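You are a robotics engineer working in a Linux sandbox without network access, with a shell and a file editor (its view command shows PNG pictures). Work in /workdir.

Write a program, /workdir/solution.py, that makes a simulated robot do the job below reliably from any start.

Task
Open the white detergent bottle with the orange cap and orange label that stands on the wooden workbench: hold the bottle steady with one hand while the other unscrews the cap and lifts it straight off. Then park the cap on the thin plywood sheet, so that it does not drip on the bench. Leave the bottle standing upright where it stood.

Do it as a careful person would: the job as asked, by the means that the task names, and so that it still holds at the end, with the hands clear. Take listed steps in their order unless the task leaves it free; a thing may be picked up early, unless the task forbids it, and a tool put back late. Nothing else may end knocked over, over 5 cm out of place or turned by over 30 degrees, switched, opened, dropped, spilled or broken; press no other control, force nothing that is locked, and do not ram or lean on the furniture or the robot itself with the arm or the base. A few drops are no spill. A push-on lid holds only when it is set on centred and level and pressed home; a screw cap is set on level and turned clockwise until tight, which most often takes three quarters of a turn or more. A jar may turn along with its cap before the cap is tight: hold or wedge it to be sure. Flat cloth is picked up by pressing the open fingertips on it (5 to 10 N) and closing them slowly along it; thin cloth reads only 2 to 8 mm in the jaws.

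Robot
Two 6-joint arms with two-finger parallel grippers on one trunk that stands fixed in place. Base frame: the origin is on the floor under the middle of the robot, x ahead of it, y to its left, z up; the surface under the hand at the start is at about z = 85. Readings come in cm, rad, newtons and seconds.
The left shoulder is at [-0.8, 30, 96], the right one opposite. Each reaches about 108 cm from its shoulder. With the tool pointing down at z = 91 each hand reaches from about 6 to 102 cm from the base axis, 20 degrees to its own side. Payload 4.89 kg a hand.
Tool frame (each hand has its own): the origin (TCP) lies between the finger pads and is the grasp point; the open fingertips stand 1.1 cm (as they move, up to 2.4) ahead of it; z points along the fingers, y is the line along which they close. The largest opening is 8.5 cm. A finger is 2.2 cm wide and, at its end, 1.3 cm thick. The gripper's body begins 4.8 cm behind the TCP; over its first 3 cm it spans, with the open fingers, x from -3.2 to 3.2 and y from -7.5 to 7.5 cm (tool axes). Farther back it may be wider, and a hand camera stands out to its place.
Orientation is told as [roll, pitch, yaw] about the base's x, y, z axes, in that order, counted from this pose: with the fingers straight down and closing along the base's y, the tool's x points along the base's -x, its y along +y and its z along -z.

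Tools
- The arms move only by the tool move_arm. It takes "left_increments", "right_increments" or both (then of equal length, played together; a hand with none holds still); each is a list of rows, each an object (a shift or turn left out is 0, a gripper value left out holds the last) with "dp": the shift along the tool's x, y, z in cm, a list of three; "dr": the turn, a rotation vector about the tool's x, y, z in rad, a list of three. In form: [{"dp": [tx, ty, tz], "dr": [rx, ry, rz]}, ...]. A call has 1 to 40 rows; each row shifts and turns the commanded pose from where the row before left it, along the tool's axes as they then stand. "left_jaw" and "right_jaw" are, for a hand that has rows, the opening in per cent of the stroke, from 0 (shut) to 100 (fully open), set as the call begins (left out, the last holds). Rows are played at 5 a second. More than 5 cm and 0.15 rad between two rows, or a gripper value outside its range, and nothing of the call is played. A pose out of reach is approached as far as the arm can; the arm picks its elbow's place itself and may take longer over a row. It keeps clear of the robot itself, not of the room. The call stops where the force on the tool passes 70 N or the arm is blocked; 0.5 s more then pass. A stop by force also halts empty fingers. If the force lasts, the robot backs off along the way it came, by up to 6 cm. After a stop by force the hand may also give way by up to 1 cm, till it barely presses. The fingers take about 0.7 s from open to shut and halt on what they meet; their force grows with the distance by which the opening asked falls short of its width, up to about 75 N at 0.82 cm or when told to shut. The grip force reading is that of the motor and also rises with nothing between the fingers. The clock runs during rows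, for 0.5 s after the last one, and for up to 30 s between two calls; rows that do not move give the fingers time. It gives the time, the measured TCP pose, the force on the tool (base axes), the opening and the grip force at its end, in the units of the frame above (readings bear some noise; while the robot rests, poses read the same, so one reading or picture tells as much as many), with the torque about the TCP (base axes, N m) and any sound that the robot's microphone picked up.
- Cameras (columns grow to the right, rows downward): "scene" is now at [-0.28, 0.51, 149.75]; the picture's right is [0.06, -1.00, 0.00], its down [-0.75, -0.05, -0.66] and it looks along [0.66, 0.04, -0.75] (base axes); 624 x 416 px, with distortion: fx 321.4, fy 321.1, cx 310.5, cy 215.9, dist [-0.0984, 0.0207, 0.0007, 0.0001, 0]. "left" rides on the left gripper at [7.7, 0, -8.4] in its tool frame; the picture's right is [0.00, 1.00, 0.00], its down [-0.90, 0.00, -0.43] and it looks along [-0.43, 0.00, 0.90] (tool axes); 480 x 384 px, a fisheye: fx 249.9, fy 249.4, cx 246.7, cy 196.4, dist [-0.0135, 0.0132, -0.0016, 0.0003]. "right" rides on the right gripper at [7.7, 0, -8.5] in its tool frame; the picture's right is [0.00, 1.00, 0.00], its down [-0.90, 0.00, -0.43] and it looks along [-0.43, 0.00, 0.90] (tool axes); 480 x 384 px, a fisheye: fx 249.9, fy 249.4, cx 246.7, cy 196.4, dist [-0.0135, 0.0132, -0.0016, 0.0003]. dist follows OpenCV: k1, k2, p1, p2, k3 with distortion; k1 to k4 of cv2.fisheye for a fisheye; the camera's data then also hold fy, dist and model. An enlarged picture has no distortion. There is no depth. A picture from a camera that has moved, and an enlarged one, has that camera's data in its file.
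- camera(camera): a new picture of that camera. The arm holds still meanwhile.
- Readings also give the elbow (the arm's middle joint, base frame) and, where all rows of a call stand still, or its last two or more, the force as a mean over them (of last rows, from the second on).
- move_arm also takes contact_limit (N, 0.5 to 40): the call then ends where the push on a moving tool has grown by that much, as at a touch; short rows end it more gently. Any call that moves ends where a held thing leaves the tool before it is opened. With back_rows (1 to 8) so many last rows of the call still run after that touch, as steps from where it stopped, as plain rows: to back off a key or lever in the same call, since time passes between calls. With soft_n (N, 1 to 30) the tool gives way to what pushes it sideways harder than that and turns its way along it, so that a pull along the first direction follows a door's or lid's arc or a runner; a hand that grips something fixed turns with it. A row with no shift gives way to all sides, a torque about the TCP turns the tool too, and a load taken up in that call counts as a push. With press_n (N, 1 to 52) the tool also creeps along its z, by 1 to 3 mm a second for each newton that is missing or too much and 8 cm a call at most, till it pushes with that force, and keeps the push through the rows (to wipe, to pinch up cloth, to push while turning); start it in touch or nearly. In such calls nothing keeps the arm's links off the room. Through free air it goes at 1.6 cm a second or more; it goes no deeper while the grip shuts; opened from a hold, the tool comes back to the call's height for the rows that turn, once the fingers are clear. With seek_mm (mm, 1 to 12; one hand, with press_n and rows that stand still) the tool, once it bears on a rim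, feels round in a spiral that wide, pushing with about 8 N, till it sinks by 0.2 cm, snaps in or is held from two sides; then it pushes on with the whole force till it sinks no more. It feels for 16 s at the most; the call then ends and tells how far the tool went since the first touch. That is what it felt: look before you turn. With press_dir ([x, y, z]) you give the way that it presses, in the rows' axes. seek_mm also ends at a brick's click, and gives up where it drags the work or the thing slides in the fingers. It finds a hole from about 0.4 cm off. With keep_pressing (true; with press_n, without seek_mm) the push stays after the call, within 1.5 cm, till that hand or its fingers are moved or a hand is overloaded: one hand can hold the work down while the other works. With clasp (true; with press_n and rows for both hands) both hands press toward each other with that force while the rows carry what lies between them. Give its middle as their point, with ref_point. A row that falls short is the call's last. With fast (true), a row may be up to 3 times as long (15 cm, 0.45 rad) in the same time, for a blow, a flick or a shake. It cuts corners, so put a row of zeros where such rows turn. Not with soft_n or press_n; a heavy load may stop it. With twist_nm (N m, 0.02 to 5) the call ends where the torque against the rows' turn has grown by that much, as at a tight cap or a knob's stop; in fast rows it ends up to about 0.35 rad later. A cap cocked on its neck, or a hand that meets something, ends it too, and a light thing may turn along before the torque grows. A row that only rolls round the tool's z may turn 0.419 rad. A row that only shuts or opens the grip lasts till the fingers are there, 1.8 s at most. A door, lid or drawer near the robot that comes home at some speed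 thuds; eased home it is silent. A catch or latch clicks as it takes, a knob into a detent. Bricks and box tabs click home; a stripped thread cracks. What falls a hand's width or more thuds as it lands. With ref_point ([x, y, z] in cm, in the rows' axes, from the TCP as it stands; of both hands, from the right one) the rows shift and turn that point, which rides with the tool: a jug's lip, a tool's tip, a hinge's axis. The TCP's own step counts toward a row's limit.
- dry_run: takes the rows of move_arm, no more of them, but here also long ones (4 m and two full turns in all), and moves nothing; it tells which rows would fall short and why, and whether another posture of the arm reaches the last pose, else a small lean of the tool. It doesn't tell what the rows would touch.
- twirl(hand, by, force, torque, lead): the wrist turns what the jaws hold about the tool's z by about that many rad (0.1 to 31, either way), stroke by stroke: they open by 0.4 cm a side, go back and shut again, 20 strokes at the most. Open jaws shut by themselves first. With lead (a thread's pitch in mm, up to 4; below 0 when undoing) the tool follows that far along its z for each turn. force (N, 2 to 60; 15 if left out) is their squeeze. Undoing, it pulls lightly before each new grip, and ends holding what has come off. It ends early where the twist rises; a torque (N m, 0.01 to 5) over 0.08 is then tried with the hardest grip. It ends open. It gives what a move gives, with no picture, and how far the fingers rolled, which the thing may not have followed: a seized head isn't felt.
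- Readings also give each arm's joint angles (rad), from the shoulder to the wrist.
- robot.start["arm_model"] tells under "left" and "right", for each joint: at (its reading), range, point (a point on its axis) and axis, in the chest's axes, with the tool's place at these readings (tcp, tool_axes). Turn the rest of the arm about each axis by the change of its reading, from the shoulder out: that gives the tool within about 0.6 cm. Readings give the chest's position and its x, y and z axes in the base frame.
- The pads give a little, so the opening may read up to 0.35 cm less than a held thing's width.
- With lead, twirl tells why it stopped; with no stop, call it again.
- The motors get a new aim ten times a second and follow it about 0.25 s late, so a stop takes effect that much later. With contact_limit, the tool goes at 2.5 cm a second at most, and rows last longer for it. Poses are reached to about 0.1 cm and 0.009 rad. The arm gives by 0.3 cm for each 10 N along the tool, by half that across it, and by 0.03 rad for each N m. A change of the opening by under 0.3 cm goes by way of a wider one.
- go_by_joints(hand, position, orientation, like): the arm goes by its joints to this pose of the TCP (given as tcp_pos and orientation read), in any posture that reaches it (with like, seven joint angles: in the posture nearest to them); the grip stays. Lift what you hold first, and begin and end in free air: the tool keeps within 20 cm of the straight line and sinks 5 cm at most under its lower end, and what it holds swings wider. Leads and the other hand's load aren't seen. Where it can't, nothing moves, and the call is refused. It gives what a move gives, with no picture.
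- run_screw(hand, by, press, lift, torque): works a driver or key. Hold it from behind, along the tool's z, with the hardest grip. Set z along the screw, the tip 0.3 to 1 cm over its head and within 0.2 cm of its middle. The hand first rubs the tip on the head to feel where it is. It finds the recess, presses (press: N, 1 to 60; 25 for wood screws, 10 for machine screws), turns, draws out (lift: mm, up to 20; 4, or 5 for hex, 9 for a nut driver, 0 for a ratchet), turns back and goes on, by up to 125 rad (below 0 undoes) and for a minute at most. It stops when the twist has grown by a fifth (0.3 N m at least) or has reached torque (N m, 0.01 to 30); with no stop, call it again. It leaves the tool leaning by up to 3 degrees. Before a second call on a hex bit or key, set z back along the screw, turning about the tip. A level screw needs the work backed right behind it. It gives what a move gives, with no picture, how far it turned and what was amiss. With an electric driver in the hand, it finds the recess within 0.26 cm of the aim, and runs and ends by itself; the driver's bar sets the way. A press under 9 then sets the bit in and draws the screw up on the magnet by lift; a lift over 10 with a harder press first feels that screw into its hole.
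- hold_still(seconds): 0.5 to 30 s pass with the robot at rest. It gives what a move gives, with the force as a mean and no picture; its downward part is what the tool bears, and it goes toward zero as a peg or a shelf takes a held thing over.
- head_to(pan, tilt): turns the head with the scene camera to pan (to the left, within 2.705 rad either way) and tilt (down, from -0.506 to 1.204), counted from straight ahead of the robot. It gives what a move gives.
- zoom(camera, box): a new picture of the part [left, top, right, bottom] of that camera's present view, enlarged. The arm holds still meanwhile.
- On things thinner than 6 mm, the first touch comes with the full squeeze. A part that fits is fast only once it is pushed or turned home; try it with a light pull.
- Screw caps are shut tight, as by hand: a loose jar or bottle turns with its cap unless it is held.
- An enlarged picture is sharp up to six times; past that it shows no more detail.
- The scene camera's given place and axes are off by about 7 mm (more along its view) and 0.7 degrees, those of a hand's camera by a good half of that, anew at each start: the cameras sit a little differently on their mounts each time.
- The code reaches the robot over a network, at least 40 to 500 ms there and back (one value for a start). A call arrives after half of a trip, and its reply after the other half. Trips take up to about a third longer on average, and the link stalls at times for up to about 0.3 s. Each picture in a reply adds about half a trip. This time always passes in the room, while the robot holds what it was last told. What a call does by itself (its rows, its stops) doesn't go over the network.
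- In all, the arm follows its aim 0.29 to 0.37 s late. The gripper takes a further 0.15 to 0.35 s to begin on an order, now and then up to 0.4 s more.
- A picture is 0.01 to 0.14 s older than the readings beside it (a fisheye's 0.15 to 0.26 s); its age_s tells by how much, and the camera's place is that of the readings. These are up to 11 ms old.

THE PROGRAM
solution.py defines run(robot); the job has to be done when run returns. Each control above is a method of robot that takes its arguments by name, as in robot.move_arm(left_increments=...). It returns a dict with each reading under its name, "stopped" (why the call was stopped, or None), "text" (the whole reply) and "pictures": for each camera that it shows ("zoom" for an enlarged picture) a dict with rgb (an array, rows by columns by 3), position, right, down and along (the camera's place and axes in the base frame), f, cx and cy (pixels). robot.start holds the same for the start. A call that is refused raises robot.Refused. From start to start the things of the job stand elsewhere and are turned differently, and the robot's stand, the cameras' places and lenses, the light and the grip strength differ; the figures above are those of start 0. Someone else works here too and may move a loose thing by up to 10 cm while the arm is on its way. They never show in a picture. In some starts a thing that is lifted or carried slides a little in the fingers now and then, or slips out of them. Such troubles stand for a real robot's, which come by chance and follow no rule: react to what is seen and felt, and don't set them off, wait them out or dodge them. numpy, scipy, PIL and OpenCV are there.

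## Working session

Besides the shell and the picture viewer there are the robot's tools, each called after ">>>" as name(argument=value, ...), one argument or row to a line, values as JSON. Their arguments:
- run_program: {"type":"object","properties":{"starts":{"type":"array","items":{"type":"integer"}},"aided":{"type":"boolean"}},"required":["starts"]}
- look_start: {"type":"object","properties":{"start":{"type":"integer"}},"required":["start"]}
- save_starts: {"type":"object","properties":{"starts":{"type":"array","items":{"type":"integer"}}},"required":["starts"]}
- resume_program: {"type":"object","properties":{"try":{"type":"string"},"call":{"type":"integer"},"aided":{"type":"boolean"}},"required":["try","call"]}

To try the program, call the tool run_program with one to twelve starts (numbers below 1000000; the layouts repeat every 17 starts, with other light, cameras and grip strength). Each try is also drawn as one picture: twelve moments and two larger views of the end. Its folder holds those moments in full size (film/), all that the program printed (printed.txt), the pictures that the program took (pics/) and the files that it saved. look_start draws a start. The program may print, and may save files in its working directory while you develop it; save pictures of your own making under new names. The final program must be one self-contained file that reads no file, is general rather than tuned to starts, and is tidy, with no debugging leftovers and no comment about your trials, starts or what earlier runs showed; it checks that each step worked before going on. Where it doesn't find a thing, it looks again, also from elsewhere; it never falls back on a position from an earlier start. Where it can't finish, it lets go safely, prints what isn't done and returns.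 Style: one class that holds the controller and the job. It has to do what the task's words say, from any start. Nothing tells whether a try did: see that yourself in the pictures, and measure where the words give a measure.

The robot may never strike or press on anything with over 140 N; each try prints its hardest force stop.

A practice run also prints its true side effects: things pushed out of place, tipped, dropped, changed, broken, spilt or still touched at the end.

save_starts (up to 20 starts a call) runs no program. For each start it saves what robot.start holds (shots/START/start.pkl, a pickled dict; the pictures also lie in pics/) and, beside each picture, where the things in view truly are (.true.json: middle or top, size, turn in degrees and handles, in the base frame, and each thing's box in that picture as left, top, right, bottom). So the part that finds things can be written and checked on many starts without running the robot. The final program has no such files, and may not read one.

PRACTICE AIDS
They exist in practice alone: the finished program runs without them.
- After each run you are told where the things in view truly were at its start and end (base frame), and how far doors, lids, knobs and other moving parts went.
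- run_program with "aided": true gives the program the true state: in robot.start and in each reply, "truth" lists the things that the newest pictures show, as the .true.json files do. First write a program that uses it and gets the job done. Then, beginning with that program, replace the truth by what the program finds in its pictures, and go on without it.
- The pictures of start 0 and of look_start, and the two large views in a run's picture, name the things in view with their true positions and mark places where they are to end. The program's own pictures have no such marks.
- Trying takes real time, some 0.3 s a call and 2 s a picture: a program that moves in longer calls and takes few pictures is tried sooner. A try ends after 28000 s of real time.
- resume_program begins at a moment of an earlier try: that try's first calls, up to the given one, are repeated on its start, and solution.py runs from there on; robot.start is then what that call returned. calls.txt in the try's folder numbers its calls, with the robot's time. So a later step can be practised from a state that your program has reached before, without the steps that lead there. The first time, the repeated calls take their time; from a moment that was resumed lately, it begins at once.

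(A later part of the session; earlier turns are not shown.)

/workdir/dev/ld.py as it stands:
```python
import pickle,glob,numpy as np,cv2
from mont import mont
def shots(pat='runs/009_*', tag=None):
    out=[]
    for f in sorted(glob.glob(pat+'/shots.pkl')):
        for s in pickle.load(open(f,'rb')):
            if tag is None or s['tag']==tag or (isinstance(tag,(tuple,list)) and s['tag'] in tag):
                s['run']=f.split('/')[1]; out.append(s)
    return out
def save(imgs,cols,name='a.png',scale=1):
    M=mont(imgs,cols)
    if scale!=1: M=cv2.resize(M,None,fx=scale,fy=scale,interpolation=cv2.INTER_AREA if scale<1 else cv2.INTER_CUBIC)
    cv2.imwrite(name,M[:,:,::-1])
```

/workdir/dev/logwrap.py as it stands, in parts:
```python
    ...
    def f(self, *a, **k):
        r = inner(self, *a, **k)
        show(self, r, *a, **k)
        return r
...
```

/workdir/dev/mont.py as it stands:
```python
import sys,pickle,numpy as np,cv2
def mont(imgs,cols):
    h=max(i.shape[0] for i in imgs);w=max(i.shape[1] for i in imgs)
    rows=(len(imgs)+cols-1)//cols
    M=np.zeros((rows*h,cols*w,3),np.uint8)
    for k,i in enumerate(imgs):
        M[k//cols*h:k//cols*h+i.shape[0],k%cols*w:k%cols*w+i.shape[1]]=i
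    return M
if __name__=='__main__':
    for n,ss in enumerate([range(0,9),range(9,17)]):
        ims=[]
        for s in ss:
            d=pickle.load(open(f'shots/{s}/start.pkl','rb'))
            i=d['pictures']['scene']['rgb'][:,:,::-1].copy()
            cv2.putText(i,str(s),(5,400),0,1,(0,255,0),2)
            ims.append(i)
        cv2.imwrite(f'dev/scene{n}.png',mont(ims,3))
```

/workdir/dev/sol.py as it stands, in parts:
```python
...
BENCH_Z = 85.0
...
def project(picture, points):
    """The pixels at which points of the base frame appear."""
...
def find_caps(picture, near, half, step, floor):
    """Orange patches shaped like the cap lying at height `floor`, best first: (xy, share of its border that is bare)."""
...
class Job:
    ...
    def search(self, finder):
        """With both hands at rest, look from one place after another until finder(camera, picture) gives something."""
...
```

```bash
cd /workdir; for s in 0 4 8; do echo "=== $s"; sed -n '/DROP/,$p' runs/015_start$s/log.txt | grep -v -E "^find_sheet|^SHEET" | uniq | sed 's/the commanded pose.*//' | cut -c1-190; done
```

```text
=== 0
DROP at [ 66.35 -15.7  108.45   1.41   1.22] 12.415125290378626
right t 163.8 [ 66.36 -15.7  108.45   1.4    1.23] F [0.0, 0.3, -0.3] Mz 0.0 gap 6.0 0.0 jaw 70
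right t 166.2 [ 66.36 -15.7  108.45   1.4    1.23] F [-0.6, 0.9, -0.5] Mz 0.01 gap 6.0 0.0 jaw 70
right t 168.7 [ 66.3  -15.62 117.09   1.41   1.22] F [0.5, 0.2, -0.4] Mz 0.03 gap 6.0 0.1 err 0.10 None 
right t 175.7 [ 32.88 -41.88 127.02  -0.     1.57] F [-0.2, -0.2, -0.3] Mz 0.0 gap 6.0 0.0 err 0.17 None 
   truth ('det', [60.1, -27.0, 97.4], -60.0, 0) ('lid', [68.5, -21.6, 86.2], -93.0, 0)
LOOSE scene [ 66.24 -19.17] -16.503572095793537
FETCH left [ 66.24 -19.17]
left t 196.5 [ 66.57 -18.55  94.63  -1.99   0.96] F [0.5, -0.1, -0.4] Mz -0.04 gap 8.54 0.1 err 0.19 None 
   truth ('det', [60.1, -27.0, 97.4], -60.0, 0) ('lid', [68.5, -21.6, 86.2], -93.0, 0)
CAP BELOW [ 68.32 -21.59]
left t 198.1 [ 68.48 -21.23  94.98  -2.     1.22] F [-0.1, 1.2, 0.6] Mz 0.01 gap 8.54 0.1 err 0.05 None 
   truth ('det', [60.1, -27.0, 97.4], -60.0, 0) ('lid', [68.5, -21.6, 86.2], -93.0, 0)
CAP BELOW [ 68.38 -21.49]
left t 199.4 [ 68.47 -21.22  94.99  -2.     1.22] F [0.7, 0.6, 0.5] Mz 0.05 gap 7.65 0.0 jaw 90
left t 200.3 [ 68.55 -21.15  95.    -1.99   1.22] F [-0.5, 0.3, -0.3] Mz -0.03 gap 7.65 0.1 err 0.07 None 
left t 204.0 [ 68.54 -21.15  87.94  -1.99   1.23] F [-0.1, -1.1, 0.2] Mz 0.01 gap 7.65 0.0 err 0.01 None 
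left t 206.3 [ 68.54 -21.15  87.95  -1.99   1.23] F [-0.1, -0.5, 0.4] Mz 0.0 gap 3.92 70.6 jaw 0
left t 208.2 [ 68.53 -21.16  90.41  -1.99   1.23] F [0.2, 0.5, 0.0] Mz -0.02 gap 3.92 71.1 err 0.04 None 
PARK [85.68 22.18 87.93 -0.24  1.22] 14.90152507075277
left t 214.5 [82.97 14.88 90.39 -0.54  1.22] F [0.5, -0.1, 0.1] Mz -0.02 gap 0.0 59.9 err 7.79 stopped in row 29 (left hand): the held thing left the tool; 
left t 216.1 [82.98 14.9  90.35 -0.54  1.22] F [-0.3, 0.2, -0.1] Mz 0.01 gap 5.93 0.0 jaw 70
left t 217.8 [82.95 14.8  94.68 -0.54  1.22] F [-0.6, -0.1, 0.2] Mz 0.0 gap 5.93 0.1 err 0.11 None 
left t 228.3 [ 32.96  41.91 126.99  -0.     1.57] F [-0.2, -0.2, 0.6] Mz 0.0 gap 5.93 0.0 err 0.10 None 
   truth ('det', [60.1, -27.0, 97.4], -60.0, 0) ('lid', [81.9, 8.0, 86.5], -17.0, 0)
LOOSE scene [79.47  9.55] 5.454398022413951
FETCH right [79.47  9.55]
right t 247.7 [79.11  9.44 94.93  0.31  1.23] F [0.0, 0.7, -0.7] Mz 0.02 gap 6.0 0.1 err 0.00 None 
   truth ('det', [60.1, -27.0, 97.4], -60.0, 0) ('lid', [81.9, 8.0, 86.5], -17.0, 0)
CAP BELOW [82.02  8.15]
right t 249.6 [81.65  8.21 94.97 -0.02  1.22] F [0.0, -0.3, 0.6] Mz 0.04 gap 6.0 0.0 err 0.07 None 
   truth ('det', [60.1, -27.0, 97.4], -60.0, 0) ('lid', [81.9, 8.0, 86.5], -17.0, 0)
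CAP BELOW [82.05  8.08]
right t 251.1 [81.64  8.22 94.97 -0.01  1.22] F [1.2, 0.2, -1.1] Mz -0.01 gap 7.73 0.0 jaw 90
right t 251.9 [81.64  7.99 94.89 -0.02  1.22] F [0.1, -1.4, -0.1] Mz 0.0 gap 7.73 0.0 err 0.11 None 
right t 255.4 [81.71  8.14 87.92 -0.01  1.21] F [-0.1, 0.7, 0.3] Mz 0.0 gap 7.73 0.0 err 0.06 None 
right t 257.1 [81.71  8.14 87.93 -0.01  1.21] F [-0.4, 0.0, 0.4] Mz -0.03 gap 3.98 74.9 jaw 0
right t 259.0 [81.76  8.13 90.44 -0.01  1.21] F [0.7, -0.1, 0.7] Mz -0.03 gap 3.98 64.4 err 0.05 None 
PARK [82.74 16.86 87.93  0.65  1.22] 10.615425411226482
right t 261.8 [82.7  16.83 90.39  0.65  1.23] F [0.0, -0.2, 0.3] Mz -0.02 gap 3.98 74.4 err 0.07 None 
right t 264.9 [82.78 16.87 87.97  0.65  1.22] F [-0.5, 0.2, 1.2] Mz -0.01 gap 3.98 75.1 err 1.24 stopped in row 13 (right hand): the force on the tool changed by as much as was asked; 
right t 266.4 [82.78 16.87 87.97  0.65  1.23] F [-0.2, 0.2, 0.0] Mz 0.0 gap 6.03 0.1 jaw 70
right t 268.4 [82.78 16.88 94.66  0.65  1.22] F [-0.2, 0.4, -0.4] Mz 0.01 gap 6.03 0.1 err 0.04 None 
right t 281.4 [ 33.05 -41.96 127.24   0.     1.57] F [-0.3, -0.1, -0.1] Mz 0.05 gap 6.03 0.0 err 0.25 None 
   truth ('det', [60.1, -27.0, 97.4], -60.0, 0) ('lid', [82.9, 17.0, 86.5], 21.0, 0)
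LOOSE scene [80.47 18.33] 8.842516218820347
FETCH right [80.47 18.33]
   truth ('det', [60.1, -27.0, 97.4], -60.0, 0) ('lid', [82.9, 17.0, 86.5], 21.0, 0)
=== 4
DROP at [ 79.44 -20.93 110.3    1.34   1.16] 9.649077698967684
right t 148.2 [ 79.42 -20.92 110.33   1.34   1.16] F [-0.6, -0.3, -0.2] Mz -0.02 gap 5.95 0.1 jaw 70
right t 150.9 [ 79.42 -20.92 110.33   1.34   1.16] F [-0.7, -1.2, -0.3] Mz 0.01 gap 5.95 0.0 jaw 70
right t 153.1 [ 79.37 -20.9  117.13   1.33   1.16] F [0.3, 0.2, 0.0] Mz -0.01 gap 5.95 0.0 err 0.06 None 
right t 161.1 [ 33.12 -42.24 126.92   0.     1.57] F [0.2, -0.2, -0.5] Mz 0.0 gap 5.95 0.0 err 0.28 None 
   truth ('det', [74.9, -29.4, 97.4], 130.0, 0) ('lid', [87.9, -21.9, 86.2], 87.0, 180)
LOOSE scene [ 91.11 -22.74] -16.344952521926324
FETCH right [ 91.11 -22.74]
right t 184.0 [ 91.21 -23.24  94.84   1.73   0.96] F [0.2, -0.4, -0.4] Mz 0.0 gap 5.95 0.2 err 0.13 None 
   truth ('det', [74.9, -29.4, 97.4], 130.0, 0) ('lid', [87.9, -21.9, 86.2], 87.0, 180)
CAP BELOW [ 87.91 -21.9 ]
right t 185.4 [ 91.21 -23.24  94.87   1.73   0.96] F [0.0, 0.8, -0.2] Mz 0.01 gap 5.95 0.0 jaw 70
right t 186.4 [ 91.21 -23.24  94.87   1.73   0.96] F [0.1, 0.5, -0.5] Mz -0.01 gap 5.95 0.1 err 0.00 None 
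right t 198.3 [ 32.93 -41.97 126.95  -0.     1.57] F [-0.3, -0.2, -0.2] Mz 0.02 gap 5.95 0.0 err 0.09 None 
   truth ('det', [74.9, -29.4, 97.4], 130.0, 0) ('lid', [87.9, -21.9, 86.2], 87.0, 180)
LOOSE scene None False
left t 202.4 [ 45.12  28.13 127.    -0.4    1.11] F [-0.4, -1.0, 0.2] Mz 0.0 gap 8.49 0.1 err 0.18 None 
   truth ('det', [74.9, -29.4, 97.4], 130.0, 0) ('lid', [87.9, -21.9, 86.2], 87.0, 180)
LOOSE left [ 84.26 -40.95] -33.61493799724458
left t 210.8 [ 32.89  41.94 126.94  -0.     1.56] F [0.6, 0.0, 0.2] Mz -0.04 gap 8.49 0.0 err 0.14 None 
FETCH right [ 84.26 -40.95]
right t 220.8 [ 83.86 -41.27  94.86   0.91   1.23] F [-0.1, 0.4, -0.1] Mz -0.04 gap 5.95 0.0 err 0.19 None 
   truth ('det', [74.9, -29.4, 97.4], 130.0, 0) ('lid', [87.9, -21.9, 86.2], 87.0, 180)
CAP BELOW None
right t 222.1 [ 83.85 -41.27  94.87   0.91   1.23] F [-0.4, 0.0, -0.2] Mz -0.01 gap 5.95 0.1 jaw 70
right t 223.1 [ 83.84 -41.36  94.88   0.91   1.23] F [-0.2, 0.2, 0.2] Mz 0.0 gap 5.95 0.2 err 0.09 None 
right t 233.2 [ 32.88 -41.85 126.65  -0.     1.57] F [-0.1, -0.2, 0.7] Mz 0.03 gap 5.95 0.2 err 0.40 None 
   truth ('det', [74.9, -29.4, 97.4], 130.0, 0) ('lid', [87.9, -21.9, 86.2], 87.0, 180)
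LOOSE scene None False
left t 237.3 [ 45.05  28.09 126.99  -0.4    1.11] F [-0.9, 0.7, 0.1] Mz 0.0 gap 8.49 0.1 err 0.10 None 
   truth ('det', [74.9, -29.4, 97.4], 130.0, 0) ('lid', [87.9, -21.9, 86.2], 87.0, 180)
LOOSE left None False
left t 240.1 [ 33.1   42.   126.81  -0.01   1.56] F [0.3, -0.5, -0.3] Mz 0.01 gap 8.49 0.0 err 0.21 None 
right t 242.5 [ 44.95 -27.92 126.99   0.4    1.1 ] F [-0.4, 0.2, 0.5] Mz 0.0 gap 5.95 0.1 err 0.09 None 
   truth ('det', [74.9, -29.4, 97.4], 130.0, 0) ('lid', [87.9, -21.9, 86.2], 87.0, 180)
LOOSE right None False
right t 245.2 [ 32.96 -42.05 126.96  -0.     1.56] F [0.4, -0.1, 0.3] Mz 0.03 gap 5.95 0.0 err 0.08 None 
   truth ('det', [74.9, -29.4, 97.4], 130.0, 0) ('lid', [87.9, -21.9, 86.2], 87.0, 180)
LOOSE scene None False
   truth ('det', [74.9, -29.4, 97.4], 130.0, 0) ('lid', [87.9, -21.9, 86.2], 87.0, 180)
LOOSE scene None False
   truth ('det', [74.9, -29.4, 97.4], 130.0, 0) ('lid', [87.9, -21.9, 86.2], 87.0, 180)
left t 254.2 [ 45.01  27.99 126.89  -0.39   1.11] F [-0.3, -0.9, 0.1] Mz -0.01 gap 8.49 0.0 err 0.11 None 
   truth ('det', [74.9, -29.4, 97.4], 130.0, 0) ('lid', [87.9, -21.9, 86.2], 87.0, 180)
left t 256.9 [ 33.09  42.02 127.01  -0.     1.56] F [-0.2, -0.3, -0.5] Mz 0.02 gap 8.49 0.1 err 0.09 None 
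right t 259.1 [ 44.93 -28.01 126.95   0.4    1.1 ] F [-0.3, 1.2, -0.2] Mz 0.01 gap 5.95 0.0 err 0.09 None 
   truth ('det', [74.9, -29.4, 97.4], 130.0, 0) ('lid', [87.9, -21.9, 86.2], 87.0, 180)
right t 261.6 [ 33.02 -42.09 126.92   0.     1.56] F [0.4, 0.1, -0.1] Mz -0.03 gap 5.95 0.0 err 0.12 None 
   truth ('det', [74.9, -29.4, 97.4], 130.0, 0) ('lid', [87.9, -21.9, 86.2], 87.0, 180)
right t 267.0 [ 33.04 -42.1  126.9    0.     1.57] F [-0.3, 0.3, 0.1] Mz -0.01 gap 5.95 0.0 jaw 70
right t 268.0 [ 33.03 -42.09 126.9    0.     1.57] F [-0.6, -0.2, -0.9] Mz 0.0 gap 5.95 0.0 err 0.01 None 
=== 8
DROP at [69.02 -5.3  99.26  1.05  1.11] 20.4943371153824
right t 151.6 [69.02 -5.31 99.26  1.05  1.11] F [0.4, -0.4, -0.7] Mz 0.0 gap 5.96 0.1 jaw 70
right t 154.1 [69.02 -5.31 99.26  1.05  1.11] F [0.0, 0.4, 0.0] Mz 0.0 gap 5.96 0.1 jaw 70
right t 158.4 [ 69.05  -5.4  117.15   1.05   1.12] F [0.3, 0.2, -0.2] Mz -0.01 gap 5.96 0.1 err 0.11 None 
right t 166.5 [ 33.19 -42.04 126.75   0.     1.57] F [0.1, -0.2, -0.4] Mz 0.0 gap 5.96 0.0 err 0.32 None 
   truth ('det', [57.0, -22.0, 97.4], 146.0, 0) ('lid', [72.5, 7.3, 86.2], -134.0, 180)
LOOSE scene [73.02 10.  ] -6.75965401848541
FETCH right [73.02 10.  ]
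right t 186.0 [72.72  9.81 95.    0.05  1.22] F [-0.1, 0.9, 0.6] Mz 0.01 gap 5.96 0.0 err 0.19 None 
   truth ('det', [57.0, -22.0, 97.4], 146.0, 0) ('lid', [72.5, 7.3, 86.2], -134.0, 180)
CAP BELOW [72.61  7.3 ]
right t 188.0 [72.24  7.44 95.01 -0.26  1.22] F [-0.5, -0.5, 0.1] Mz 0.03 gap 5.96 0.0 err 0.09 None 
   truth ('det', [57.0, -22.0, 97.4], 146.0, 0) ('lid', [72.5, 7.3, 86.2], -134.0, 180)
CAP BELOW [72.64  7.32]
right t 189.8 [72.24  7.45 95.02 -0.26  1.22] F [0.0, -0.7, 0.1] Mz -0.02 gap 7.65 0.0 jaw 90
right t 190.7 [72.26  7.45 94.9  -0.26  1.22] F [1.0, -0.1, -0.1] Mz -0.02 gap 7.65 0.1 err 0.05 None 
right t 194.2 [72.32  7.37 87.89 -0.26  1.22] F [-0.4, -0.3, 0.7] Mz 0.0 gap 7.65 0.2 err 0.08 None 
right t 196.6 [72.34  7.47 87.93 -0.26  1.22] F [0.0, -0.4, 1.9] Mz 0.0 gap 3.98 70.6 jaw 0
right t 198.5 [72.28  7.42 90.31 -0.26  1.22] F [0.5, -0.8, -1.4] Mz -0.02 gap 3.98 3.1 err 0.14 None 
PARK [85.23 18.56 87.8   0.05  0.96] 7.34002259026755
right t 206.7 [84.63 17.95 90.39  0.03  0.97] F [-0.3, 0.1, -0.7] Mz 0.03 gap 0.0 57.2 err 0.86 stopped in row 13 (right hand): the held thing left the tool; 
right t 208.4 [84.65 17.92 90.34  0.03  0.97] F [0.6, 0.1, 0.1] Mz 0.0 gap 5.95 0.0 jaw 70
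right t 210.1 [84.64 17.9  94.7   0.03  0.97] F [-0.9, -0.1, 0.2] Mz 0.0 gap 5.95 0.0 err 0.02 None 
right t 223.3 [ 32.9  -41.58 127.44  -0.01   1.57] F [-0.6, 0.5, -0.1] Mz 0.0 gap 5.95 0.1 err 0.62 None 
   truth ('det', [57.0, -22.0, 97.4], 146.0, 0) ('lid', [80.6, 14.4, 86.5], -118.0, 180)
LOOSE scene [81.5  17.34] 3.2645550492649598
FETCH right [81.5  17.34]
right t 244.0 [80.61 17.46 94.82  0.07  0.96] F [-0.4, -0.5, 0.1] Mz 0.01 gap 5.95 0.0 err 0.31 None 
   truth ('det', [57.0, -22.0, 97.4], 146.0, 0) ('lid', [80.6, 14.4, 86.5], -118.0, 180)
CAP BELOW [81.07 14.33]
right t 246.1 [80.71 14.43 94.97 -0.25  1.22] F [0.3, 0.5, -0.5] Mz 0.01 gap 5.95 0.0 err 0.04 None 
   truth ('det', [57.0, -22.0, 97.4], 146.0, 0) ('lid', [80.6, 14.4, 86.5], -118.0, 180)
CAP BELOW [80.96 14.28]
right t 247.9 [80.7  14.43 94.98 -0.26  1.22] F [0.0, -0.2, -0.2] Mz -0.01 gap 7.67 0.1 jaw 90
right t 248.8 [80.61 14.44 94.9  -0.25  1.22] F [0.5, -0.6, -0.3] Mz 0.0 gap 7.67 0.1 err 0.07 None 
right t 252.3 [80.58 14.37 87.92 -0.25  1.23] F [0.2, -0.2, 0.2] Mz 0.0 gap 7.67 0.1 err 0.03 None 
right t 254.0 [80.58 14.37 87.96 -0.26  1.23] F [0.9, 0.2, -0.2] Mz 0.02 gap 3.83 72.0 jaw 0
right t 256.0 [80.59 14.38 90.45 -0.26  1.23] F [-0.6, 0.1, 0.2] Mz -0.02 gap 3.83 71.5 err 0.02 None 
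PARK [89.88  0.02 87.8   1.37  0.96] 6.023563634931733
right t 263.9 [88.57  2.23 95.75  1.11  1.  ] F [-0.8, -0.6, 0.2] Mz -0.01 gap 0.03 54.1 err 6.03 stopped in row 19 (right hand): the held thing left the tool; 
stopped in row 19 (righ
right t 265.6 [88.57  2.24 95.64  1.11  1.  ] F [-0.3, -0.3, 0.6] Mz 0.0 gap 5.94 0.0 jaw 70
right t 270.8 [ 88.43   2.31 116.35   1.11   1.  ] F [0.1, -0.3, 0.3] Mz -0.03 gap 5.94 0.0 err 0.77 None 
right t 271.7 [ 88.42   2.3  116.35   1.11   1.  ] F [0.4, -0.3, -1.0] Mz 0.03 gap 5.94 0.0 jaw 70
right t 272.8 [ 88.29   2.19 117.05   1.11   0.99] F [-0.2, 0.5, 0.2] Mz -0.01 gap 5.94 0.1 err 0.18 None 
```

```bash
cd /workdir; sed -n '/CLOSE IN/,/DROP/p' runs/015_start0/log.txt | cut -c1-150 | tail -12; grep -B3 "CLOSE IN" runs/015_start0/log.txt | cut -c1-150; cd dev; cat > t11.py <<'E'
from sol import *
from ld import *
S=shots('runs/015_start4','search')
ims=[]
for s in S[3:9]:
    c=find_caps(s,(75,0),65,0.25,BENCH_Z)
    print(s['cam'],[(xy.round(1),round(b,2)) for xy,b in c])
    im=s['rgb'].copy()
    for xy,b in c:
        cv2.circle(im,tuple(project(s,np.array([*xy,86.2])).astype(int)),12,(0,255,0),1)
    ims.append(cv2.resize(im,(624,460)))
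save(ims,2,'o.png')
E
python t11.py
```

```text
right t 127.0 [ 59.72 -26.02 110.75  -1.12   1.22] F [0.0, -0.5, -1.1] Mz 0.01 gap 5.95 0.1 err 0.10 None 
right t 129.1 [ 59.74 -26.03 110.76  -1.12   1.22] F [-0.7, 0.0, 0.1] Mz 0.02 gap 3.96 71.9 jaw 0
right t 132.8 [ 59.73 -26.19 110.79  -0.7    1.22] F [0.9, -1.1, 3.3] Mz -2.26 gap 3.92 69.7 err 0.08 None 
right t 138.3 [ 60.05 -26.8  110.91   1.68   1.22] F [1.2, -1.3, 1.6] Mz -2.19 gap 3.98 73.3 err 0.07 None 
right t 139.8 [ 60.06 -26.78 111.52   1.75   1.22] F [-0.2, -0.6, 0.5] Mz -0.01 gap 3.98 72.7 err 0.09 None 
right t 143.9 [ 59.99 -26.7  117.5    1.69   1.21] F [0.0, -0.2, -0.1] Mz -0.03 gap 3.98 73.1 err 0.15 None 
right t 144.8 [ 59.98 -26.9  117.27   1.68   1.22] F [-0.1, 0.5, 0.0] Mz 0.0 gap 3.98 72.4 err 0.07 None 
left t 146.3 [ 59.18 -24.95  97.61  -1.13   0.36] F [0.4, 0.1, 0.2] Mz -0.01 gap 8.54 0.0 jaw 100
left t 157.5 [ 32.99  42.2  126.99  -0.01   1.56] F [0.0, 0.6, 0.3] Mz -0.03 gap 8.54 0.0 err 0.20 None 
PARK [83.74 15.86 87.93  0.64  1.22] 11.299100672437955
right t 162.6 [ 66.35 -15.7  108.45   1.41   1.22] F [0.0, -0.6, -0.9] Mz -0.01 gap 3.98 72.8 err 0.13 None 
DROP at [ 66.35 -15.7  108.45   1.41   1.22] 12.415125290378626
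left t 69.3 [ 59.15 -24.91  97.55  -1.13   0.35] F [-1.2, 0.8, -0.6] Mz 0.0 gap 6.16 73.7 jaw 0
   truth ('det', [59.9, -26.6, 97.4], -65.0, 0) ('lid', [60.0, -26.6, 109.0], -65.0, 0)
CAP BELOW [ 59.91 -26.18]
CLOSE IN True [ 59.98 -26.36]
scene [(array([ 91.1, -22.7]), np.float64(1.0))]
left [(array([ 87.8, -22.6]), np.float64(1.0)), (array([ 84.3, -40.9]), np.float64(0.85))]
scene [(array([ 91.1, -22.7]), np.float64(1.0))]
left [(array([ 87.9, -22.6]), np.float64(1.0))]
right []
scene [(array([ 90.8, -24. ]), np.float64(1.0))]
```

View /workdir/dev/o.png

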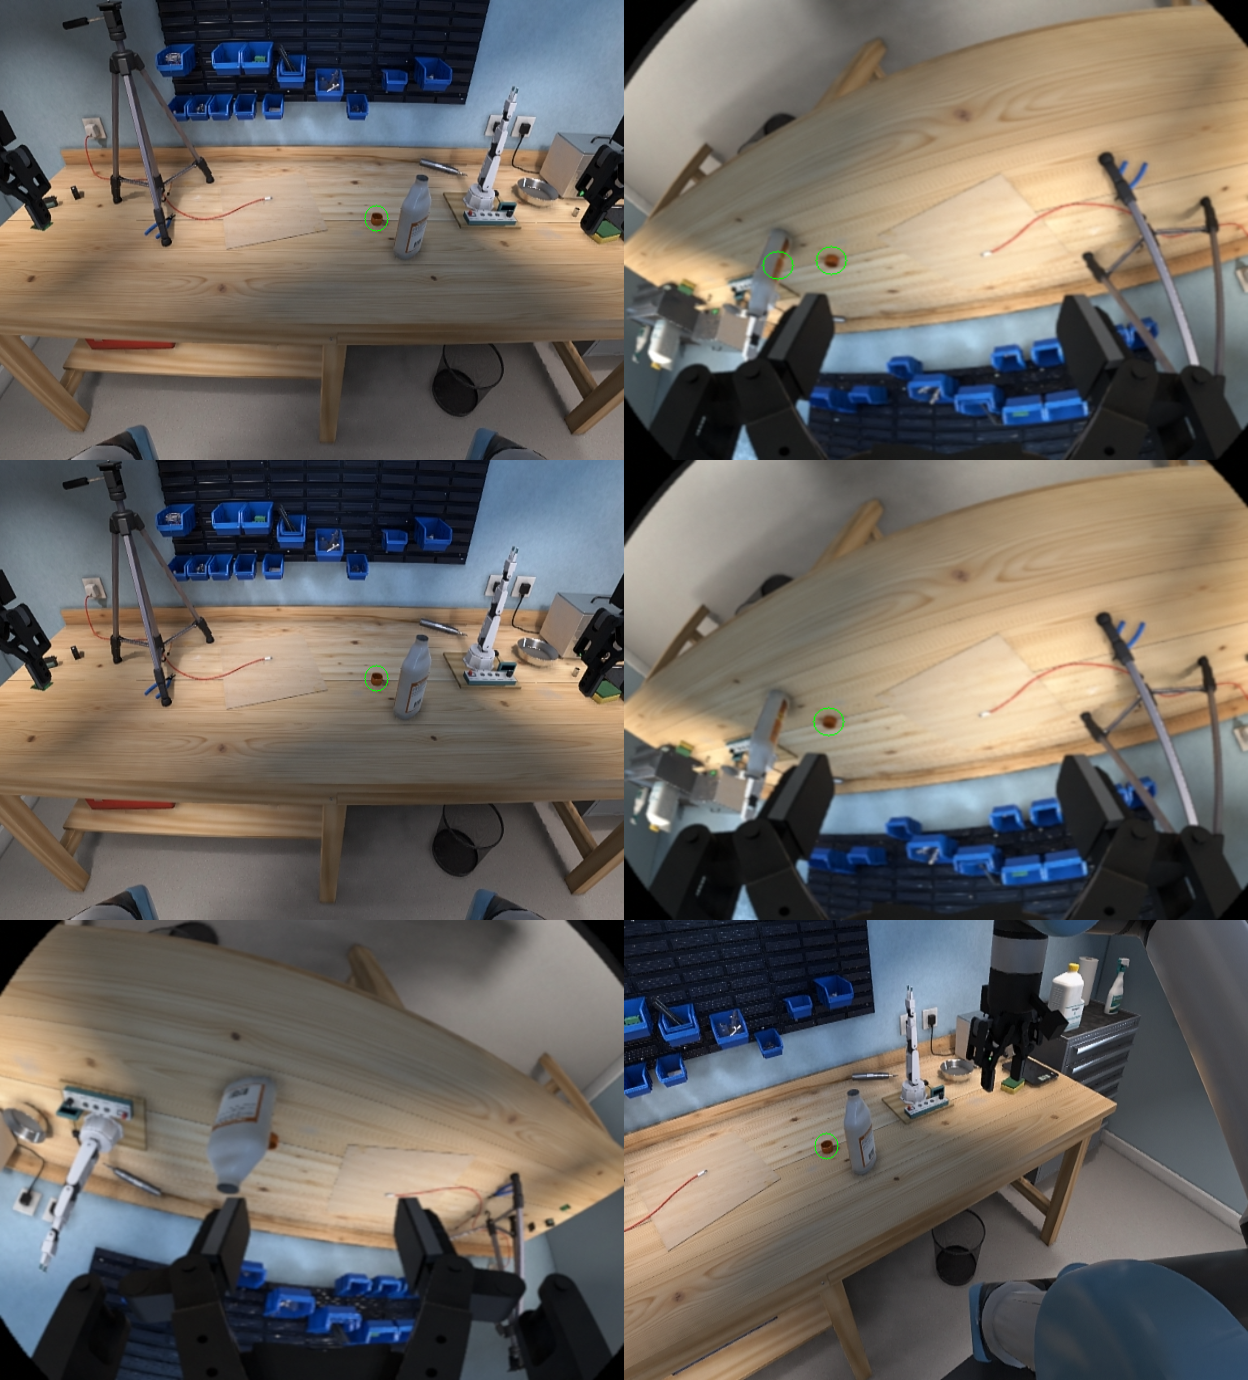

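```bash
cd /workdir; sed -n '/CLOSE IN/,/DROP/p' runs/015_start0/log.txt | cut -c1-250; grep -n "" runs/015_start0/calls.txt | sed -n 35,75p | cut -c1-200
```

```text
CLOSE IN True [ 59.98 -26.36]
right t 74.6 [ 59.78 -25.95 117.25  -1.12   1.22] F [-0.5, -0.2, -0.1] Mz 0.0 gap 5.93 0.1 err 0.12 None 
right t 78.0 [ 59.93 -26.06 110.32  -1.12   1.22] F [-0.4, 1.3, -0.7] Mz 0.02 gap 5.93 0.0 err 0.12 None 
right t 78.9 [ 59.75 -26.07 110.34  -1.12   1.22] F [-0.5, 0.1, -0.5] Mz -0.01 gap 5.93 0.0 err 0.08 None 
right t 80.4 [ 59.74 -26.07 110.36  -1.12   1.22] F [0.6, 0.1, 1.4] Mz -0.04 gap 3.91 74.0 jaw 0
right t 84.1 [ 59.69 -26.14 110.4   -0.63   1.22] F [-4.0, -2.1, 3.6] Mz -0.12 gap 3.89 75.0 err 0.04 None 
right t 89.6 [ 60.03 -26.99 110.53   1.69   1.22] F [0.6, -3.9, 3.0] Mz -0.04 gap 3.89 75.1 err 0.26 None 
right t 91.1 [ 59.98 -26.9  110.75   1.69   1.23] F [-0.8, -3.5, -8.0] Mz 0.01 gap 3.89 74.8 err 0.49 None 
right t 93.0 [ 60.02 -26.94 110.67   1.69   1.23] F [-0.7, -3.4, -7.7] Mz 0.02 gap 3.89 74.6 err 0.15 None 
right t 95.2 [ 60.03 -27.   110.56   1.69   1.23] F [0.4, -0.1, 1.1] Mz -0.01 gap 5.93 0.0 jaw 70
right t 101.7 [ 59.86 -25.87 110.57  -1.12   1.24] F [0.4, -0.2, -0.1] Mz -0.02 gap 5.93 0.1 err 0.28 None 
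right t 102.5 [ 59.84 -26.   110.56  -1.12   1.22] F [0.8, -0.3, -0.2] Mz 0.01 gap 5.93 0.1 err 0.04 None 
right t 104.6 [ 59.79 -26.06 110.59  -1.12   1.22] F [-1.3, 0.0, 0.0] Mz -0.03 gap 3.9 72.1 jaw 0
right t 108.3 [ 59.66 -26.07 110.63  -0.63   1.22] F [-2.1, -3.1, 3.2] Mz -0.06 gap 3.9 71.8 err 0.10 None 
right t 113.6 [ 60.03 -26.94 110.72   1.68   1.21] F [-1.5, -3.2, 2.9] Mz 0.02 gap 3.9 72.8 err 0.21 None 
right t 115.1 [ 60.   -26.82 111.35   1.68   1.21] F [0.1, -0.2, -0.5] Mz 0.0 gap 3.9 37.1 err 0.14 None 
right t 117.3 [ 60.   -26.79 111.37   1.68   1.22] F [-0.7, 0.0, 0.2] Mz -0.01 gap 3.9 71.0 err 5.85 stopped in row 3 (right hand): the force on the tool changed by as much as was asked; the commanded pose now lies on the row's line, as far along as 
right t 118.4 [ 60.04 -26.91 111.36   1.68   1.21] F [-1.1, 0.5, 10.2] Mz 0.03 gap 3.9 70.6 err 0.64 None 
right t 119.6 [ 60.07 -26.94 110.82   1.68   1.21] F [0.1, 0.5, 0.5] Mz -0.01 gap 5.95 0.1 jaw 70
right t 126.1 [ 59.85 -26.02 110.44  -1.12   1.22] F [-0.1, 0.2, 0.0] Mz 0.01 gap 5.95 0.1 err 0.10 None 
right t 127.0 [ 59.72 -26.02 110.75  -1.12   1.22] F [0.0, -0.5, -1.1] Mz 0.01 gap 5.95 0.1 err 0.10 None 
right t 129.1 [ 59.74 -26.03 110.76  -1.12   1.22] F [-0.7, 0.0, 0.1] Mz 0.02 gap 3.96 71.9 jaw 0
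right t 132.8 [ 59.73 -26.19 110.79  -0.7    1.22] F [0.9, -1.1, 3.3] Mz -2.26 gap 3.92 69.7 err 0.08 None 
right t 138.3 [ 60.05 -26.8  110.91   1.68   1.22] F [1.2, -1.3, 1.6] Mz -2.19 gap 3.98 73.3 err 0.07 None 
right t 139.8 [ 60.06 -26.78 111.52   1.75   1.22] F [-0.2, -0.6, 0.5] Mz -0.01 gap 3.98 72.7 err 0.09 None 
right t 143.9 [ 59.99 -26.7  117.5    1.69   1.21] F [0.0, -0.2, -0.1] Mz -0.03 gap 3.98 73.1 err 0.15 None 
right t 144.8 [ 59.98 -26.9  117.27   1.68   1.22] F [-0.1, 0.5, 0.0] Mz 0.0 gap 3.98 72.4 err 0.07 None 
left t 146.3 [ 59.18 -24.95  97.61  -1.13   0.36] F [0.4, 0.1, 0.2] Mz -0.01 gap 8.54 0.0 jaw 100
left t 157.5 [ 32.99  42.2  126.99  -0.01   1.56] F [0.0, 0.6, 0.3] Mz -0.03 gap 8.54 0.0 err 0.20 None 
PARK [83.74 15.86 87.93  0.64  1.22] 11.299100672437955
right t 162.6 [ 66.35 -15.7  108.45   1.41   1.22] F [0.0, -0.6, -0.9] Mz -0.01 gap 3.98 72.8 err 0.13 None 
DROP at [ 66.35 -15.7  108.45   1.41   1.22] 12.415125290378626
35:35 66.9 s camera
36:36 69.3 s move_arm
37:37 69.3 s camera
38:38 74.6 s move_arm
39:39 78.0 s move_arm
40:40 78.9 s move_arm
41:41 80.4 s move_arm
42:42 84.1 s move_arm
43:43 89.6 s move_arm
44:44 91.1 s move_arm
45:45 92.1 s hold_still
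46:46 93.0 s move_arm
47:47 95.2 s move_arm
48:48 101.7 s move_arm
49:49 102.5 s move_arm
50:50 104.6 s move_arm
51:51 108.3 s move_arm
52:52 113.6 s move_arm
53:53 115.1 s move_arm
54:54 116.1 s hold_still
55:55 117.3 s move_arm
56:56 118.4 s move_arm
57:57 119.6 s move_arm
58:58 126.1 s move_arm
59:59 127.0 s move_arm
60:60 129.1 s move_arm
61:61 132.8 s move_arm
62:62 138.3 s move_arm
63:63 139.8 s move_arm
64:64 140.9 s hold_still
65:65 143.9 s move_arm
66:66 144.8 s move_arm
67:67 146.3 s move_arm
68:68 155.0 s move_arm
69:69 157.5 s move_arm
70:70 162.6 s move_arm
71:71 163.8 s move_arm
72:72 165.4 s hold_still
73:73 166.2 s move_arm
74:74 168.7 s move_arm
75:75 175.7 s move_arm
```

```bash
cd /workdir; for d in runs/01[2345]_*; do echo -n "$(basename $d): "; sed -n '/CLOSE IN/,/PARK/p' $d/log.txt | grep "^right" | python -c "
import sys,re
L=sys.stdin.read().splitlines()
mz=[abs(float(re.search(r'Mz (\S+)',l).group(1))) for l in L]
n=sum('jaw 0' in l for l in L)
F=[eval(re.search(r'F (\[.*?\])',l).group(1)) for l in L]
k=[i for i,l in enumerate(L) if 'jaw 0' in l]
print('strokes',n,'maxMz',max(mz),'maxFxy',max((f[0]**2+f[1]**2)**.5 for f in F).__round__(1),'pull',[F[i+3][2] for i in k],'endFz',[F[i+2][2] for i in k], [ 'STOP' for l in L if 'stopped' in l])
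"; done
```

```text
012_start0: strokes 2 maxMz 0.08 maxFxy 5.7 pull [-12.3, -1.4] endFz [-0.2, 2.4] []
013_start1: strokes 2 maxMz 0.05 maxFxy 5.7 pull [-8.6, -1.2] endFz [0.6, 6.0] []
013_start12: strokes 2 maxMz 0.08 maxFxy 3.4 pull [-11.6, -1.1] endFz [-3.4, 2.0] []
013_start14: strokes 3 maxMz 0.07 maxFxy 5.2 pull [-10.6, -11.8, 0.1] endFz [3.9, -2.3, 0.0] []
013_start16: strokes 2 maxMz 0.06 maxFxy 3.3 pull [-10.7, 0.2] endFz [-0.8, 0.1] []
013_start3: strokes 2 maxMz 0.07 maxFxy 7.3 pull [-10.2, -1.0] endFz [-0.7, 5.8] []
013_start6: strokes 2 maxMz 0.1 maxFxy 5.5 pull [-7.7, 0.2] endFz [4.1, 2.9] []
013_start8: strokes 2 maxMz 0.04 maxFxy 3.3 pull [-8.1, -0.5] endFz [0.7, 0.6] []
013_start9: strokes 2 maxMz 0.1 maxFxy 4.5 pull [-10.6, -1.7] endFz [-0.5, 5.4] []
014_start10: strokes 2 maxMz 0.07 maxFxy 4.1 pull [-8.8, -0.3] endFz [3.3, 3.4] []
014_start11: strokes 2 maxMz 0.08 maxFxy 3.5 pull [-12.8, 0.9] endFz [1.8, 0.9] []
014_start13: strokes 2 maxMz 0.05 maxFxy 3.8 pull [-6.7, -0.2] endFz [-0.4, 4.4] []
014_start15: strokes 2 maxMz 0.06 maxFxy 3.1 pull [-12.2, -0.2] endFz [1.0, 0.2] []
014_start17: strokes 2 maxMz 0.08 maxFxy 4.3 pull [-7.7, 0.4] endFz [3.7, 1.0] []
014_start18: strokes 2 maxMz 0.07 maxFxy 3.1 pull [-11.4, -1.3] endFz [-5.1, -0.3] []
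014_start19: strokes 2 maxMz 0.06 maxFxy 4.3 pull [-7.3, -0.7] endFz [2.3, 1.7] []
014_start2: strokes 2 maxMz 0.07 maxFxy 3.1 pull [-8.9, 0.2] endFz [4.8, -0.2] []
014_start20: strokes 2 maxMz 0.08 maxFxy 7.6 pull [-9.9, -2.6] endFz [-2.7, 1.0] []
014_start4: strokes 2 maxMz 0.06 maxFxy 3.9 pull [-8.4, -1.0] endFz [0.4, 0.7] []
014_start5: strokes 2 maxMz 0.08 maxFxy 4.5 pull [-7.9, -0.2] endFz [5.9, -0.9] []
014_start7: strokes 2 maxMz 0.13 maxFxy 7.9 pull [-5.8, -1.1] endFz [6.0, 4.6] []
015_start0: strokes 3 maxMz 2.26 maxFxy 4.5 pull [-8.0, -0.5, 0.5] endFz [3.0, 2.9, 1.6] ['STOP']
015_start1: strokes 2 maxMz 0.08 maxFxy 5.8 pull [-8.5, -1.4] endFz [-0.7, 3.9] []
015_start12: strokes 2 maxMz 0.09 maxFxy 3.3 pull [-12.7, -0.4] endFz [-0.8, 0.1] []
015_start2: strokes 2 maxMz 0.11 maxFxy 3.0 pull [-6.4, -0.7] endFz [2.9, 3.1] []
015_start4: strokes 2 maxMz 0.07 maxFxy 4.7 pull [-11.1, -0.4] endFz [-2.8, 7.0] []
015_start5: strokes 2 maxMz 0.06 maxFxy 6.1 pull [-6.8, -1.5] endFz [3.4, 5.0] []
015_start8: strokes 2 maxMz 0.07 maxFxy 3.8 pull [2.7, 0.1] endFz [-2.6, -0.1] ['STOP']
015_start9: strokes 2 maxMz 0.09 maxFxy 4.2 pull [-9.2, -0.9] endFz [1.8, -0.6] []
```

```bash
cd /workdir; sed -n '/CLOSE IN/,/DROP/p' runs/015_start8/log.txt | cut -c1-200 | head -22;  sed -n '/CLOSE IN/,/PARK/p' runs/013_start14/log.txt | cut -c1-200 | head -30
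```

```text
CLOSE IN True [ 57.12 -21.82]
right t 77.0 [ 56.94 -21.38 117.26  -1.02   1.22] F [-1.1, 0.1, 0.9] Mz -0.03 gap 5.91 0.0 err 0.14 None 
right t 80.5 [ 56.88 -21.59 110.3   -1.02   1.22] F [-0.6, 0.5, 0.0] Mz -0.01 gap 5.91 0.0 err 0.11 None 
right t 81.4 [ 56.87 -21.57 110.3   -1.03   1.22] F [0.5, -0.8, 0.4] Mz 0.02 gap 5.91 0.0 err 0.09 None 
right t 83.5 [ 56.86 -21.55 110.31  -1.03   1.21] F [0.2, -1.1, 0.6] Mz 0.03 gap 3.88 69.4 jaw 0
right t 87.3 [ 56.83 -21.66 110.36  -0.53   1.22] F [-1.4, -2.7, 1.0] Mz -0.07 gap 3.88 68.8 err 0.04 None 
right t 92.6 [ 57.16 -22.23 110.5    1.77   1.22] F [0.2, -2.0, -2.6] Mz -0.03 gap 3.88 69.3 err 0.06 None 
right t 94.7 [ 57.18 -22.22 111.28   1.77   1.22] F [-1.2, 0.4, 2.7] Mz -0.01 gap 3.93 71.3 err 0.08 None 
right t 97.0 [ 57.19 -22.22 111.28   1.77   1.22] F [-0.3, -0.9, -1.2] Mz 0.05 gap 3.93 71.3 err 5.72 stopped in row 3 (right hand): the force on the tool changed by as much as was asked; the commande
right t 98.1 [ 57.15 -22.23 111.27   1.77   1.22] F [-1.4, 0.2, 16.0] Mz 0.03 gap 3.93 71.3 err 0.77 None 
right t 99.8 [ 57.16 -22.23 111.28   1.77   1.22] F [0.0, -0.5, 0.0] Mz -0.04 gap 5.98 0.0 jaw 70
right t 106.4 [ 56.85 -21.44 109.5   -1.02   1.22] F [0.8, 0.7, 0.1] Mz 0.0 gap 5.98 0.1 err 0.84 None 
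right t 107.3 [ 56.94 -21.46 110.54  -1.03   1.22] F [-0.9, 0.3, -0.3] Mz -0.03 gap 5.98 0.1 err 0.05 None 
right t 109.4 [ 56.92 -21.5  110.56  -1.03   1.22] F [-0.8, -0.4, 0.1] Mz -0.04 gap 3.93 69.5 jaw 0
right t 113.2 [ 56.83 -21.67 110.6   -0.53   1.22] F [-3.8, -0.6, 0.1] Mz -0.06 gap 3.93 69.4 err 0.06 None 
right t 118.5 [ 57.14 -22.27 110.74   1.77   1.22] F [0.2, -0.9, -0.1] Mz -0.01 gap 3.93 69.7 err 0.10 None 
right t 120.0 [ 57.14 -22.26 111.45   1.77   1.22] F [0.3, -0.3, 0.1] Mz 0.01 gap 3.93 70.3 err 0.01 None 
right t 124.2 [ 57.13 -22.29 117.12   1.77   1.22] F [-1.0, 0.5, -0.4] Mz 0.02 gap 3.93 70.1 err 0.12 None 
right t 125.2 [ 57.24 -22.3  117.33   1.78   1.21] F [-0.4, 0.5, 0.2] Mz -0.02 gap 3.93 69.3 err 0.07 None 
left t 126.5 [ 55.54 -20.93  97.56  -0.59   0.35] F [-0.3, -0.2, -0.1] Mz -0.02 gap 8.51 0.0 jaw 100
left t 138.0 [ 33.02  42.08 126.99  -0.     1.57] F [0.6, 0.1, -0.4] Mz -0.04 gap 8.51 0.0 err 0.08 None 
PARK [85.14 18.54 87.8   0.05  0.96] 7.339968530332243
CLOSE IN True [ 51.99 -46.11]
right t 77.7 [ 52.29 -45.82 117.22  -2.29   1.22] F [-0.3, 0.2, 0.3] Mz -0.03 gap 5.93 0.1 err 0.12 None 
right t 81.3 [ 52.28 -45.78 110.36  -2.29   1.22] F [0.8, -1.0, 0.7] Mz 0.0 gap 5.93 0.0 err 0.06 None 
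right t 82.2 [ 52.26 -45.77 110.36  -2.29   1.22] F [0.3, 0.4, 0.1] Mz 0.01 gap 5.93 0.2 err 0.06 None 
right t 84.4 [ 52.23 -45.85 110.4   -2.3    1.23] F [0.9, 2.9, 0.4] Mz 0.0 gap 3.97 70.6 jaw 0
right t 88.1 [ 52.07 -45.67 110.41  -1.79   1.22] F [-2.3, 2.1, 3.4] Mz -0.06 gap 3.97 71.4 err 0.08 None 
right t 92.3 [ 51.46 -46.16 110.53  -0.09   1.21] F [-0.3, 2.4, 3.9] Mz 0.0 gap 3.97 71.3 err 0.19 None 
right t 93.8 [ 51.51 -46.22 110.81  -0.09   1.22] F [-2.4, 1.0, -10.6] Mz 0.02 gap 3.97 72.2 err 0.43 None 
right t 95.8 [ 51.52 -46.16 110.62  -0.09   1.22] F [-1.0, 0.7, -7.5] Mz 0.07 gap 3.97 71.3 err 0.11 None 
right t 98.2 [ 51.52 -46.09 110.53  -0.08   1.22] F [0.4, 0.5, -0.6] Mz -0.01 gap 5.93 0.1 jaw 70
right t 103.6 [ 52.25 -45.76 110.65  -2.3    1.26] F [-0.2, -1.8, 0.0] Mz 0.0 gap 5.93 0.1 err 0.32 None 
right t 104.6 [ 52.28 -45.81 110.4   -2.28   1.23] F [-0.1, 1.0, 0.1] Mz 0.01 gap 5.93 0.0 err 0.10 None 
right t 106.1 [ 52.28 -45.77 110.44  -2.28   1.22] F [-2.0, 2.1, 1.6] Mz 0.0 gap 3.92 72.3 jaw 0
right t 109.8 [ 52.09 -45.75 110.48  -1.8    1.22] F [-4.1, 3.2, 3.0] Mz -0.06 gap 3.92 72.8 err 0.05 None 
right t 114.1 [ 51.59 -46.09 110.6   -0.09   1.22] F [-2.1, 4.0, -2.3] Mz -0.01 gap 3.92 72.4 err 0.05 None 
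right t 115.6 [ 51.56 -46.06 110.93  -0.09   1.22] F [-1.7, 1.7, -11.8] Mz 0.02 gap 3.92 73.2 err 0.37 None 
right t 117.7 [ 51.6  -46.09 110.78  -0.09   1.22] F [-1.3, 2.5, -10.3] Mz 0.0 gap 3.92 72.5 err 0.18 None 
right t 120.3 [ 51.63 -46.05 110.62  -0.08   1.23] F [-0.1, -0.1, -0.4] Mz 0.02 gap 5.98 0.1 jaw 70
right t 125.6 [ 52.29 -45.96 110.82  -2.29   1.22] F [0.5, 0.6, 0.1] Mz 0.03 gap 5.98 0.1 err 0.36 None 
right t 126.5 [ 52.09 -45.75 110.62  -2.29   1.22] F [0.4, -0.6, 0.2] Mz 0.0 gap 5.98 0.1 err 0.17 None 
right t 128.7 [ 52.15 -45.77 110.66  -2.29   1.23] F [1.6, -0.7, 0.6] Mz 0.04 gap 3.93 70.6 jaw 0
right t 132.4 [ 52.08 -45.81 110.69  -1.79   1.23] F [-1.4, 2.9, 0.4] Mz 0.0 gap 3.93 70.2 err 0.07 None 
right t 136.6 [ 51.61 -45.92 110.79  -0.09   1.22] F [-1.4, -1.2, 0.0] Mz 0.0 gap 3.93 70.5 err 0.15 None 
right t 138.1 [ 51.66 -46.01 111.52  -0.09   1.23] F [0.1, -1.0, 0.1] Mz 0.01 gap 3.93 70.4 err 0.11 None 
right t 142.3 [ 51.62 -45.93 117.23  -0.09   1.22] F [0.7, 0.3, 0.7] Mz 0.0 gap 3.93 70.5 err 0.06 None 
right t 145.7 [ 51.95 -45.75 117.29  -1.74   1.22] F [0.1, -0.2, 0.1] Mz 0.03 gap 3.93 70.9 err 0.13 None 
left t 147.2 [ 50.42 -45.55  97.56  -0.33   0.35] F [0.2, 0.5, 1.0] Mz 0.01 gap 8.47 0.1 jaw 100
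left t 160.5 [ 32.84  42.16 126.47  -0.01   1.57] F [0.3, -1.4, 0.4] Mz -0.03 gap 8.47 0.1 err 0.58 None 
PARK [85.8   3.06 87.93  0.51  1.22] 8.811441106480002
```

```bash
cd /workdir; cp solution.py dev/last_practice.py; cat > solution.py <<'E'
import numpy as np
from scipy.spatial.transform import Rotation
def run(robot):
    r = robot.start
    axes = Rotation.from_euler("xyz", r["right_orientation"]).as_matrix() * [-1, 1, -1]
    def show(r):
        print(r['time_s'], r['right_tcp_pos'], r['right_force'], r['right_moment'], r['right_finger_gap'], r['right_finger_force'], 'L', r['left_force'], r['stopped'])
    def truth():
        r = robot.camera(camera='left')
        r2 = robot.camera(camera='right')
        print([(t['name'], t['centre'], t['yaw'], t['tilt']) for t in r2['truth'] if t['name'] in ('lid', 'detergent bottle')])
    show(r); truth()
    for k in range(8):
        show(robot.move_arm(right_increments=[{'dp': (axes.T @ [0, 0, 0.2]).tolist()}]))
        if k in (3,7): truth()
E
```

```text
(no output)
```

>>> resume_program(
  try="015_start0",
  call=54,
  aided=true,
)

```text
start 0: the program ran to its end; ended at 124 s after 14 calls; force stops 0; side effects: detergent is still touched; detergent/cap is still touched; picture: runs/016_start0/film.png
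truly, at the start (base frame, cm): detergent bottle middle [59.9, -26.6, 97.4], turned -65.0 degrees; lid middle [59.9, -26.6, 108.9], turned -65.0 degrees; plywood sheet middle [91.3, 20.7, 85.1], turned -74.0 degrees
truly, at the end (base frame, cm): detergent bottle middle [60.0, -26.6, 97.4], turned -64.0 degrees; lid middle [60.0, -26.6, 110.9], turned -107.0 degrees; plywood sheet middle [91.3, 20.7, 85.1], turned -74.0 degrees; forearm link middle [92.0, -56.0, 111.7], turned to -0.0 degrees (shut -75.0, open 105.0); wrist link middle [92.1, -56.0, 119.6], turned to 0.0 degrees (shut -90.0, open 90.0); white robot arm middle [89.3, -56.0, 88.1], turned -90.0 degrees; upper arm link middle [92.0, -56.0, 101.2], turned to -0.0 degrees (shut -90.0, open 90.0); turn dial middle [82.3, -62.5, 89.3], turned to 0.0 degrees (shut -70.0, open 70.0)
truly, parts that move: claw finger slides from 0 (shut) to 17 (open) mm: 0 at the start, 0 to 0 on the way, 0 at the end; wrist link turns from -90 (shut) to 90 (open) degrees: 0 at the start, 0 to 0 on the way, 0 at the end; forearm link turns from -75 (shut) to 105 (open) degrees: -0 at the start, -0 to -0 on the way, -0 at the end; upper arm link turns from -90 (shut) to 90 (open) degrees: -0 at the start, -0 to -0 on the way, -0 at the end; turn dial turns from -70 (shut) to 70 (open) degrees: 0 at the start, 0 to 0 on the way, 0 at the end
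116.7 [60.01, -26.8, 111.41] [1.1, 0.4, 0.3] [-0.03, -0.02, 0.02] 3.9 74.7 L [-1.3, -1.5, 1.3] None
[('detergent bottle', [60.0, -26.6, 97.4], -64.0, 0), ('lid', [60.0, -26.5, 109.3], -107.0, 0)]
117.7 [60.03, -26.81, 111.58] [0.9, -0.1, -0.3] [0.03, -0.03, -0.02] 3.9 74.5 L [-0.5, -0.9, 0.9] None
118.6 [60.01, -26.78, 111.79] [0.1, -0.4, 0.1] [0.01, 0.02, 0.03] 3.9 75.0 L [-0.1, -1.5, 0.2] None
119.5 [60.0, -26.79, 112.02] [0.8, -0.1, 0.2] [0.01, 0.01, 0.02] 3.9 74.8 L [0.3, -0.8, 1.0] None
120.4 [60.0, -26.79, 112.16] [-0.7, -0.3, 0.8] [0.01, 0.02, 0.01] 3.9 74.9 L [-0.5, -0.8, -0.1] None
[('detergent bottle', [60.0, -26.6, 97.4], -64.0, 1), ('lid', [60.0, -26.5, 110.1], -107.0, 0)]
121.4 [60.0, -26.8, 112.41] [1.0, 0.7, 0.4] [0.0, -0.01, 0.0] 3.9 74.3 L [-0.7, -0.8, 0.8] None
122.3 [59.99, -26.79, 112.61] [-0.1, 0.4, -0.4] [0.02, -0.03, -0.03] 3.9 74.5 L [-0.3, 0.2, -0.3] None
123.2 [60.0, -26.85, 112.81] [0.6, 0.9, 0.0] [-0.02, -0.02, 0.03] 3.9 74.7 L [-1.0, -1.3, 0.4] None
124.1 [60.02, -26.81, 112.99] [0.3, -0.2, -1.1] [0.0, -0.01, -0.01] 3.9 74.6 L [-0.3, -0.9, 1.2] None
[('detergent bottle', [60.0, -26.6, 97.4], -64.0, 1), ('lid', [60.0, -26.6, 110.9], -107.0, 0)]
```

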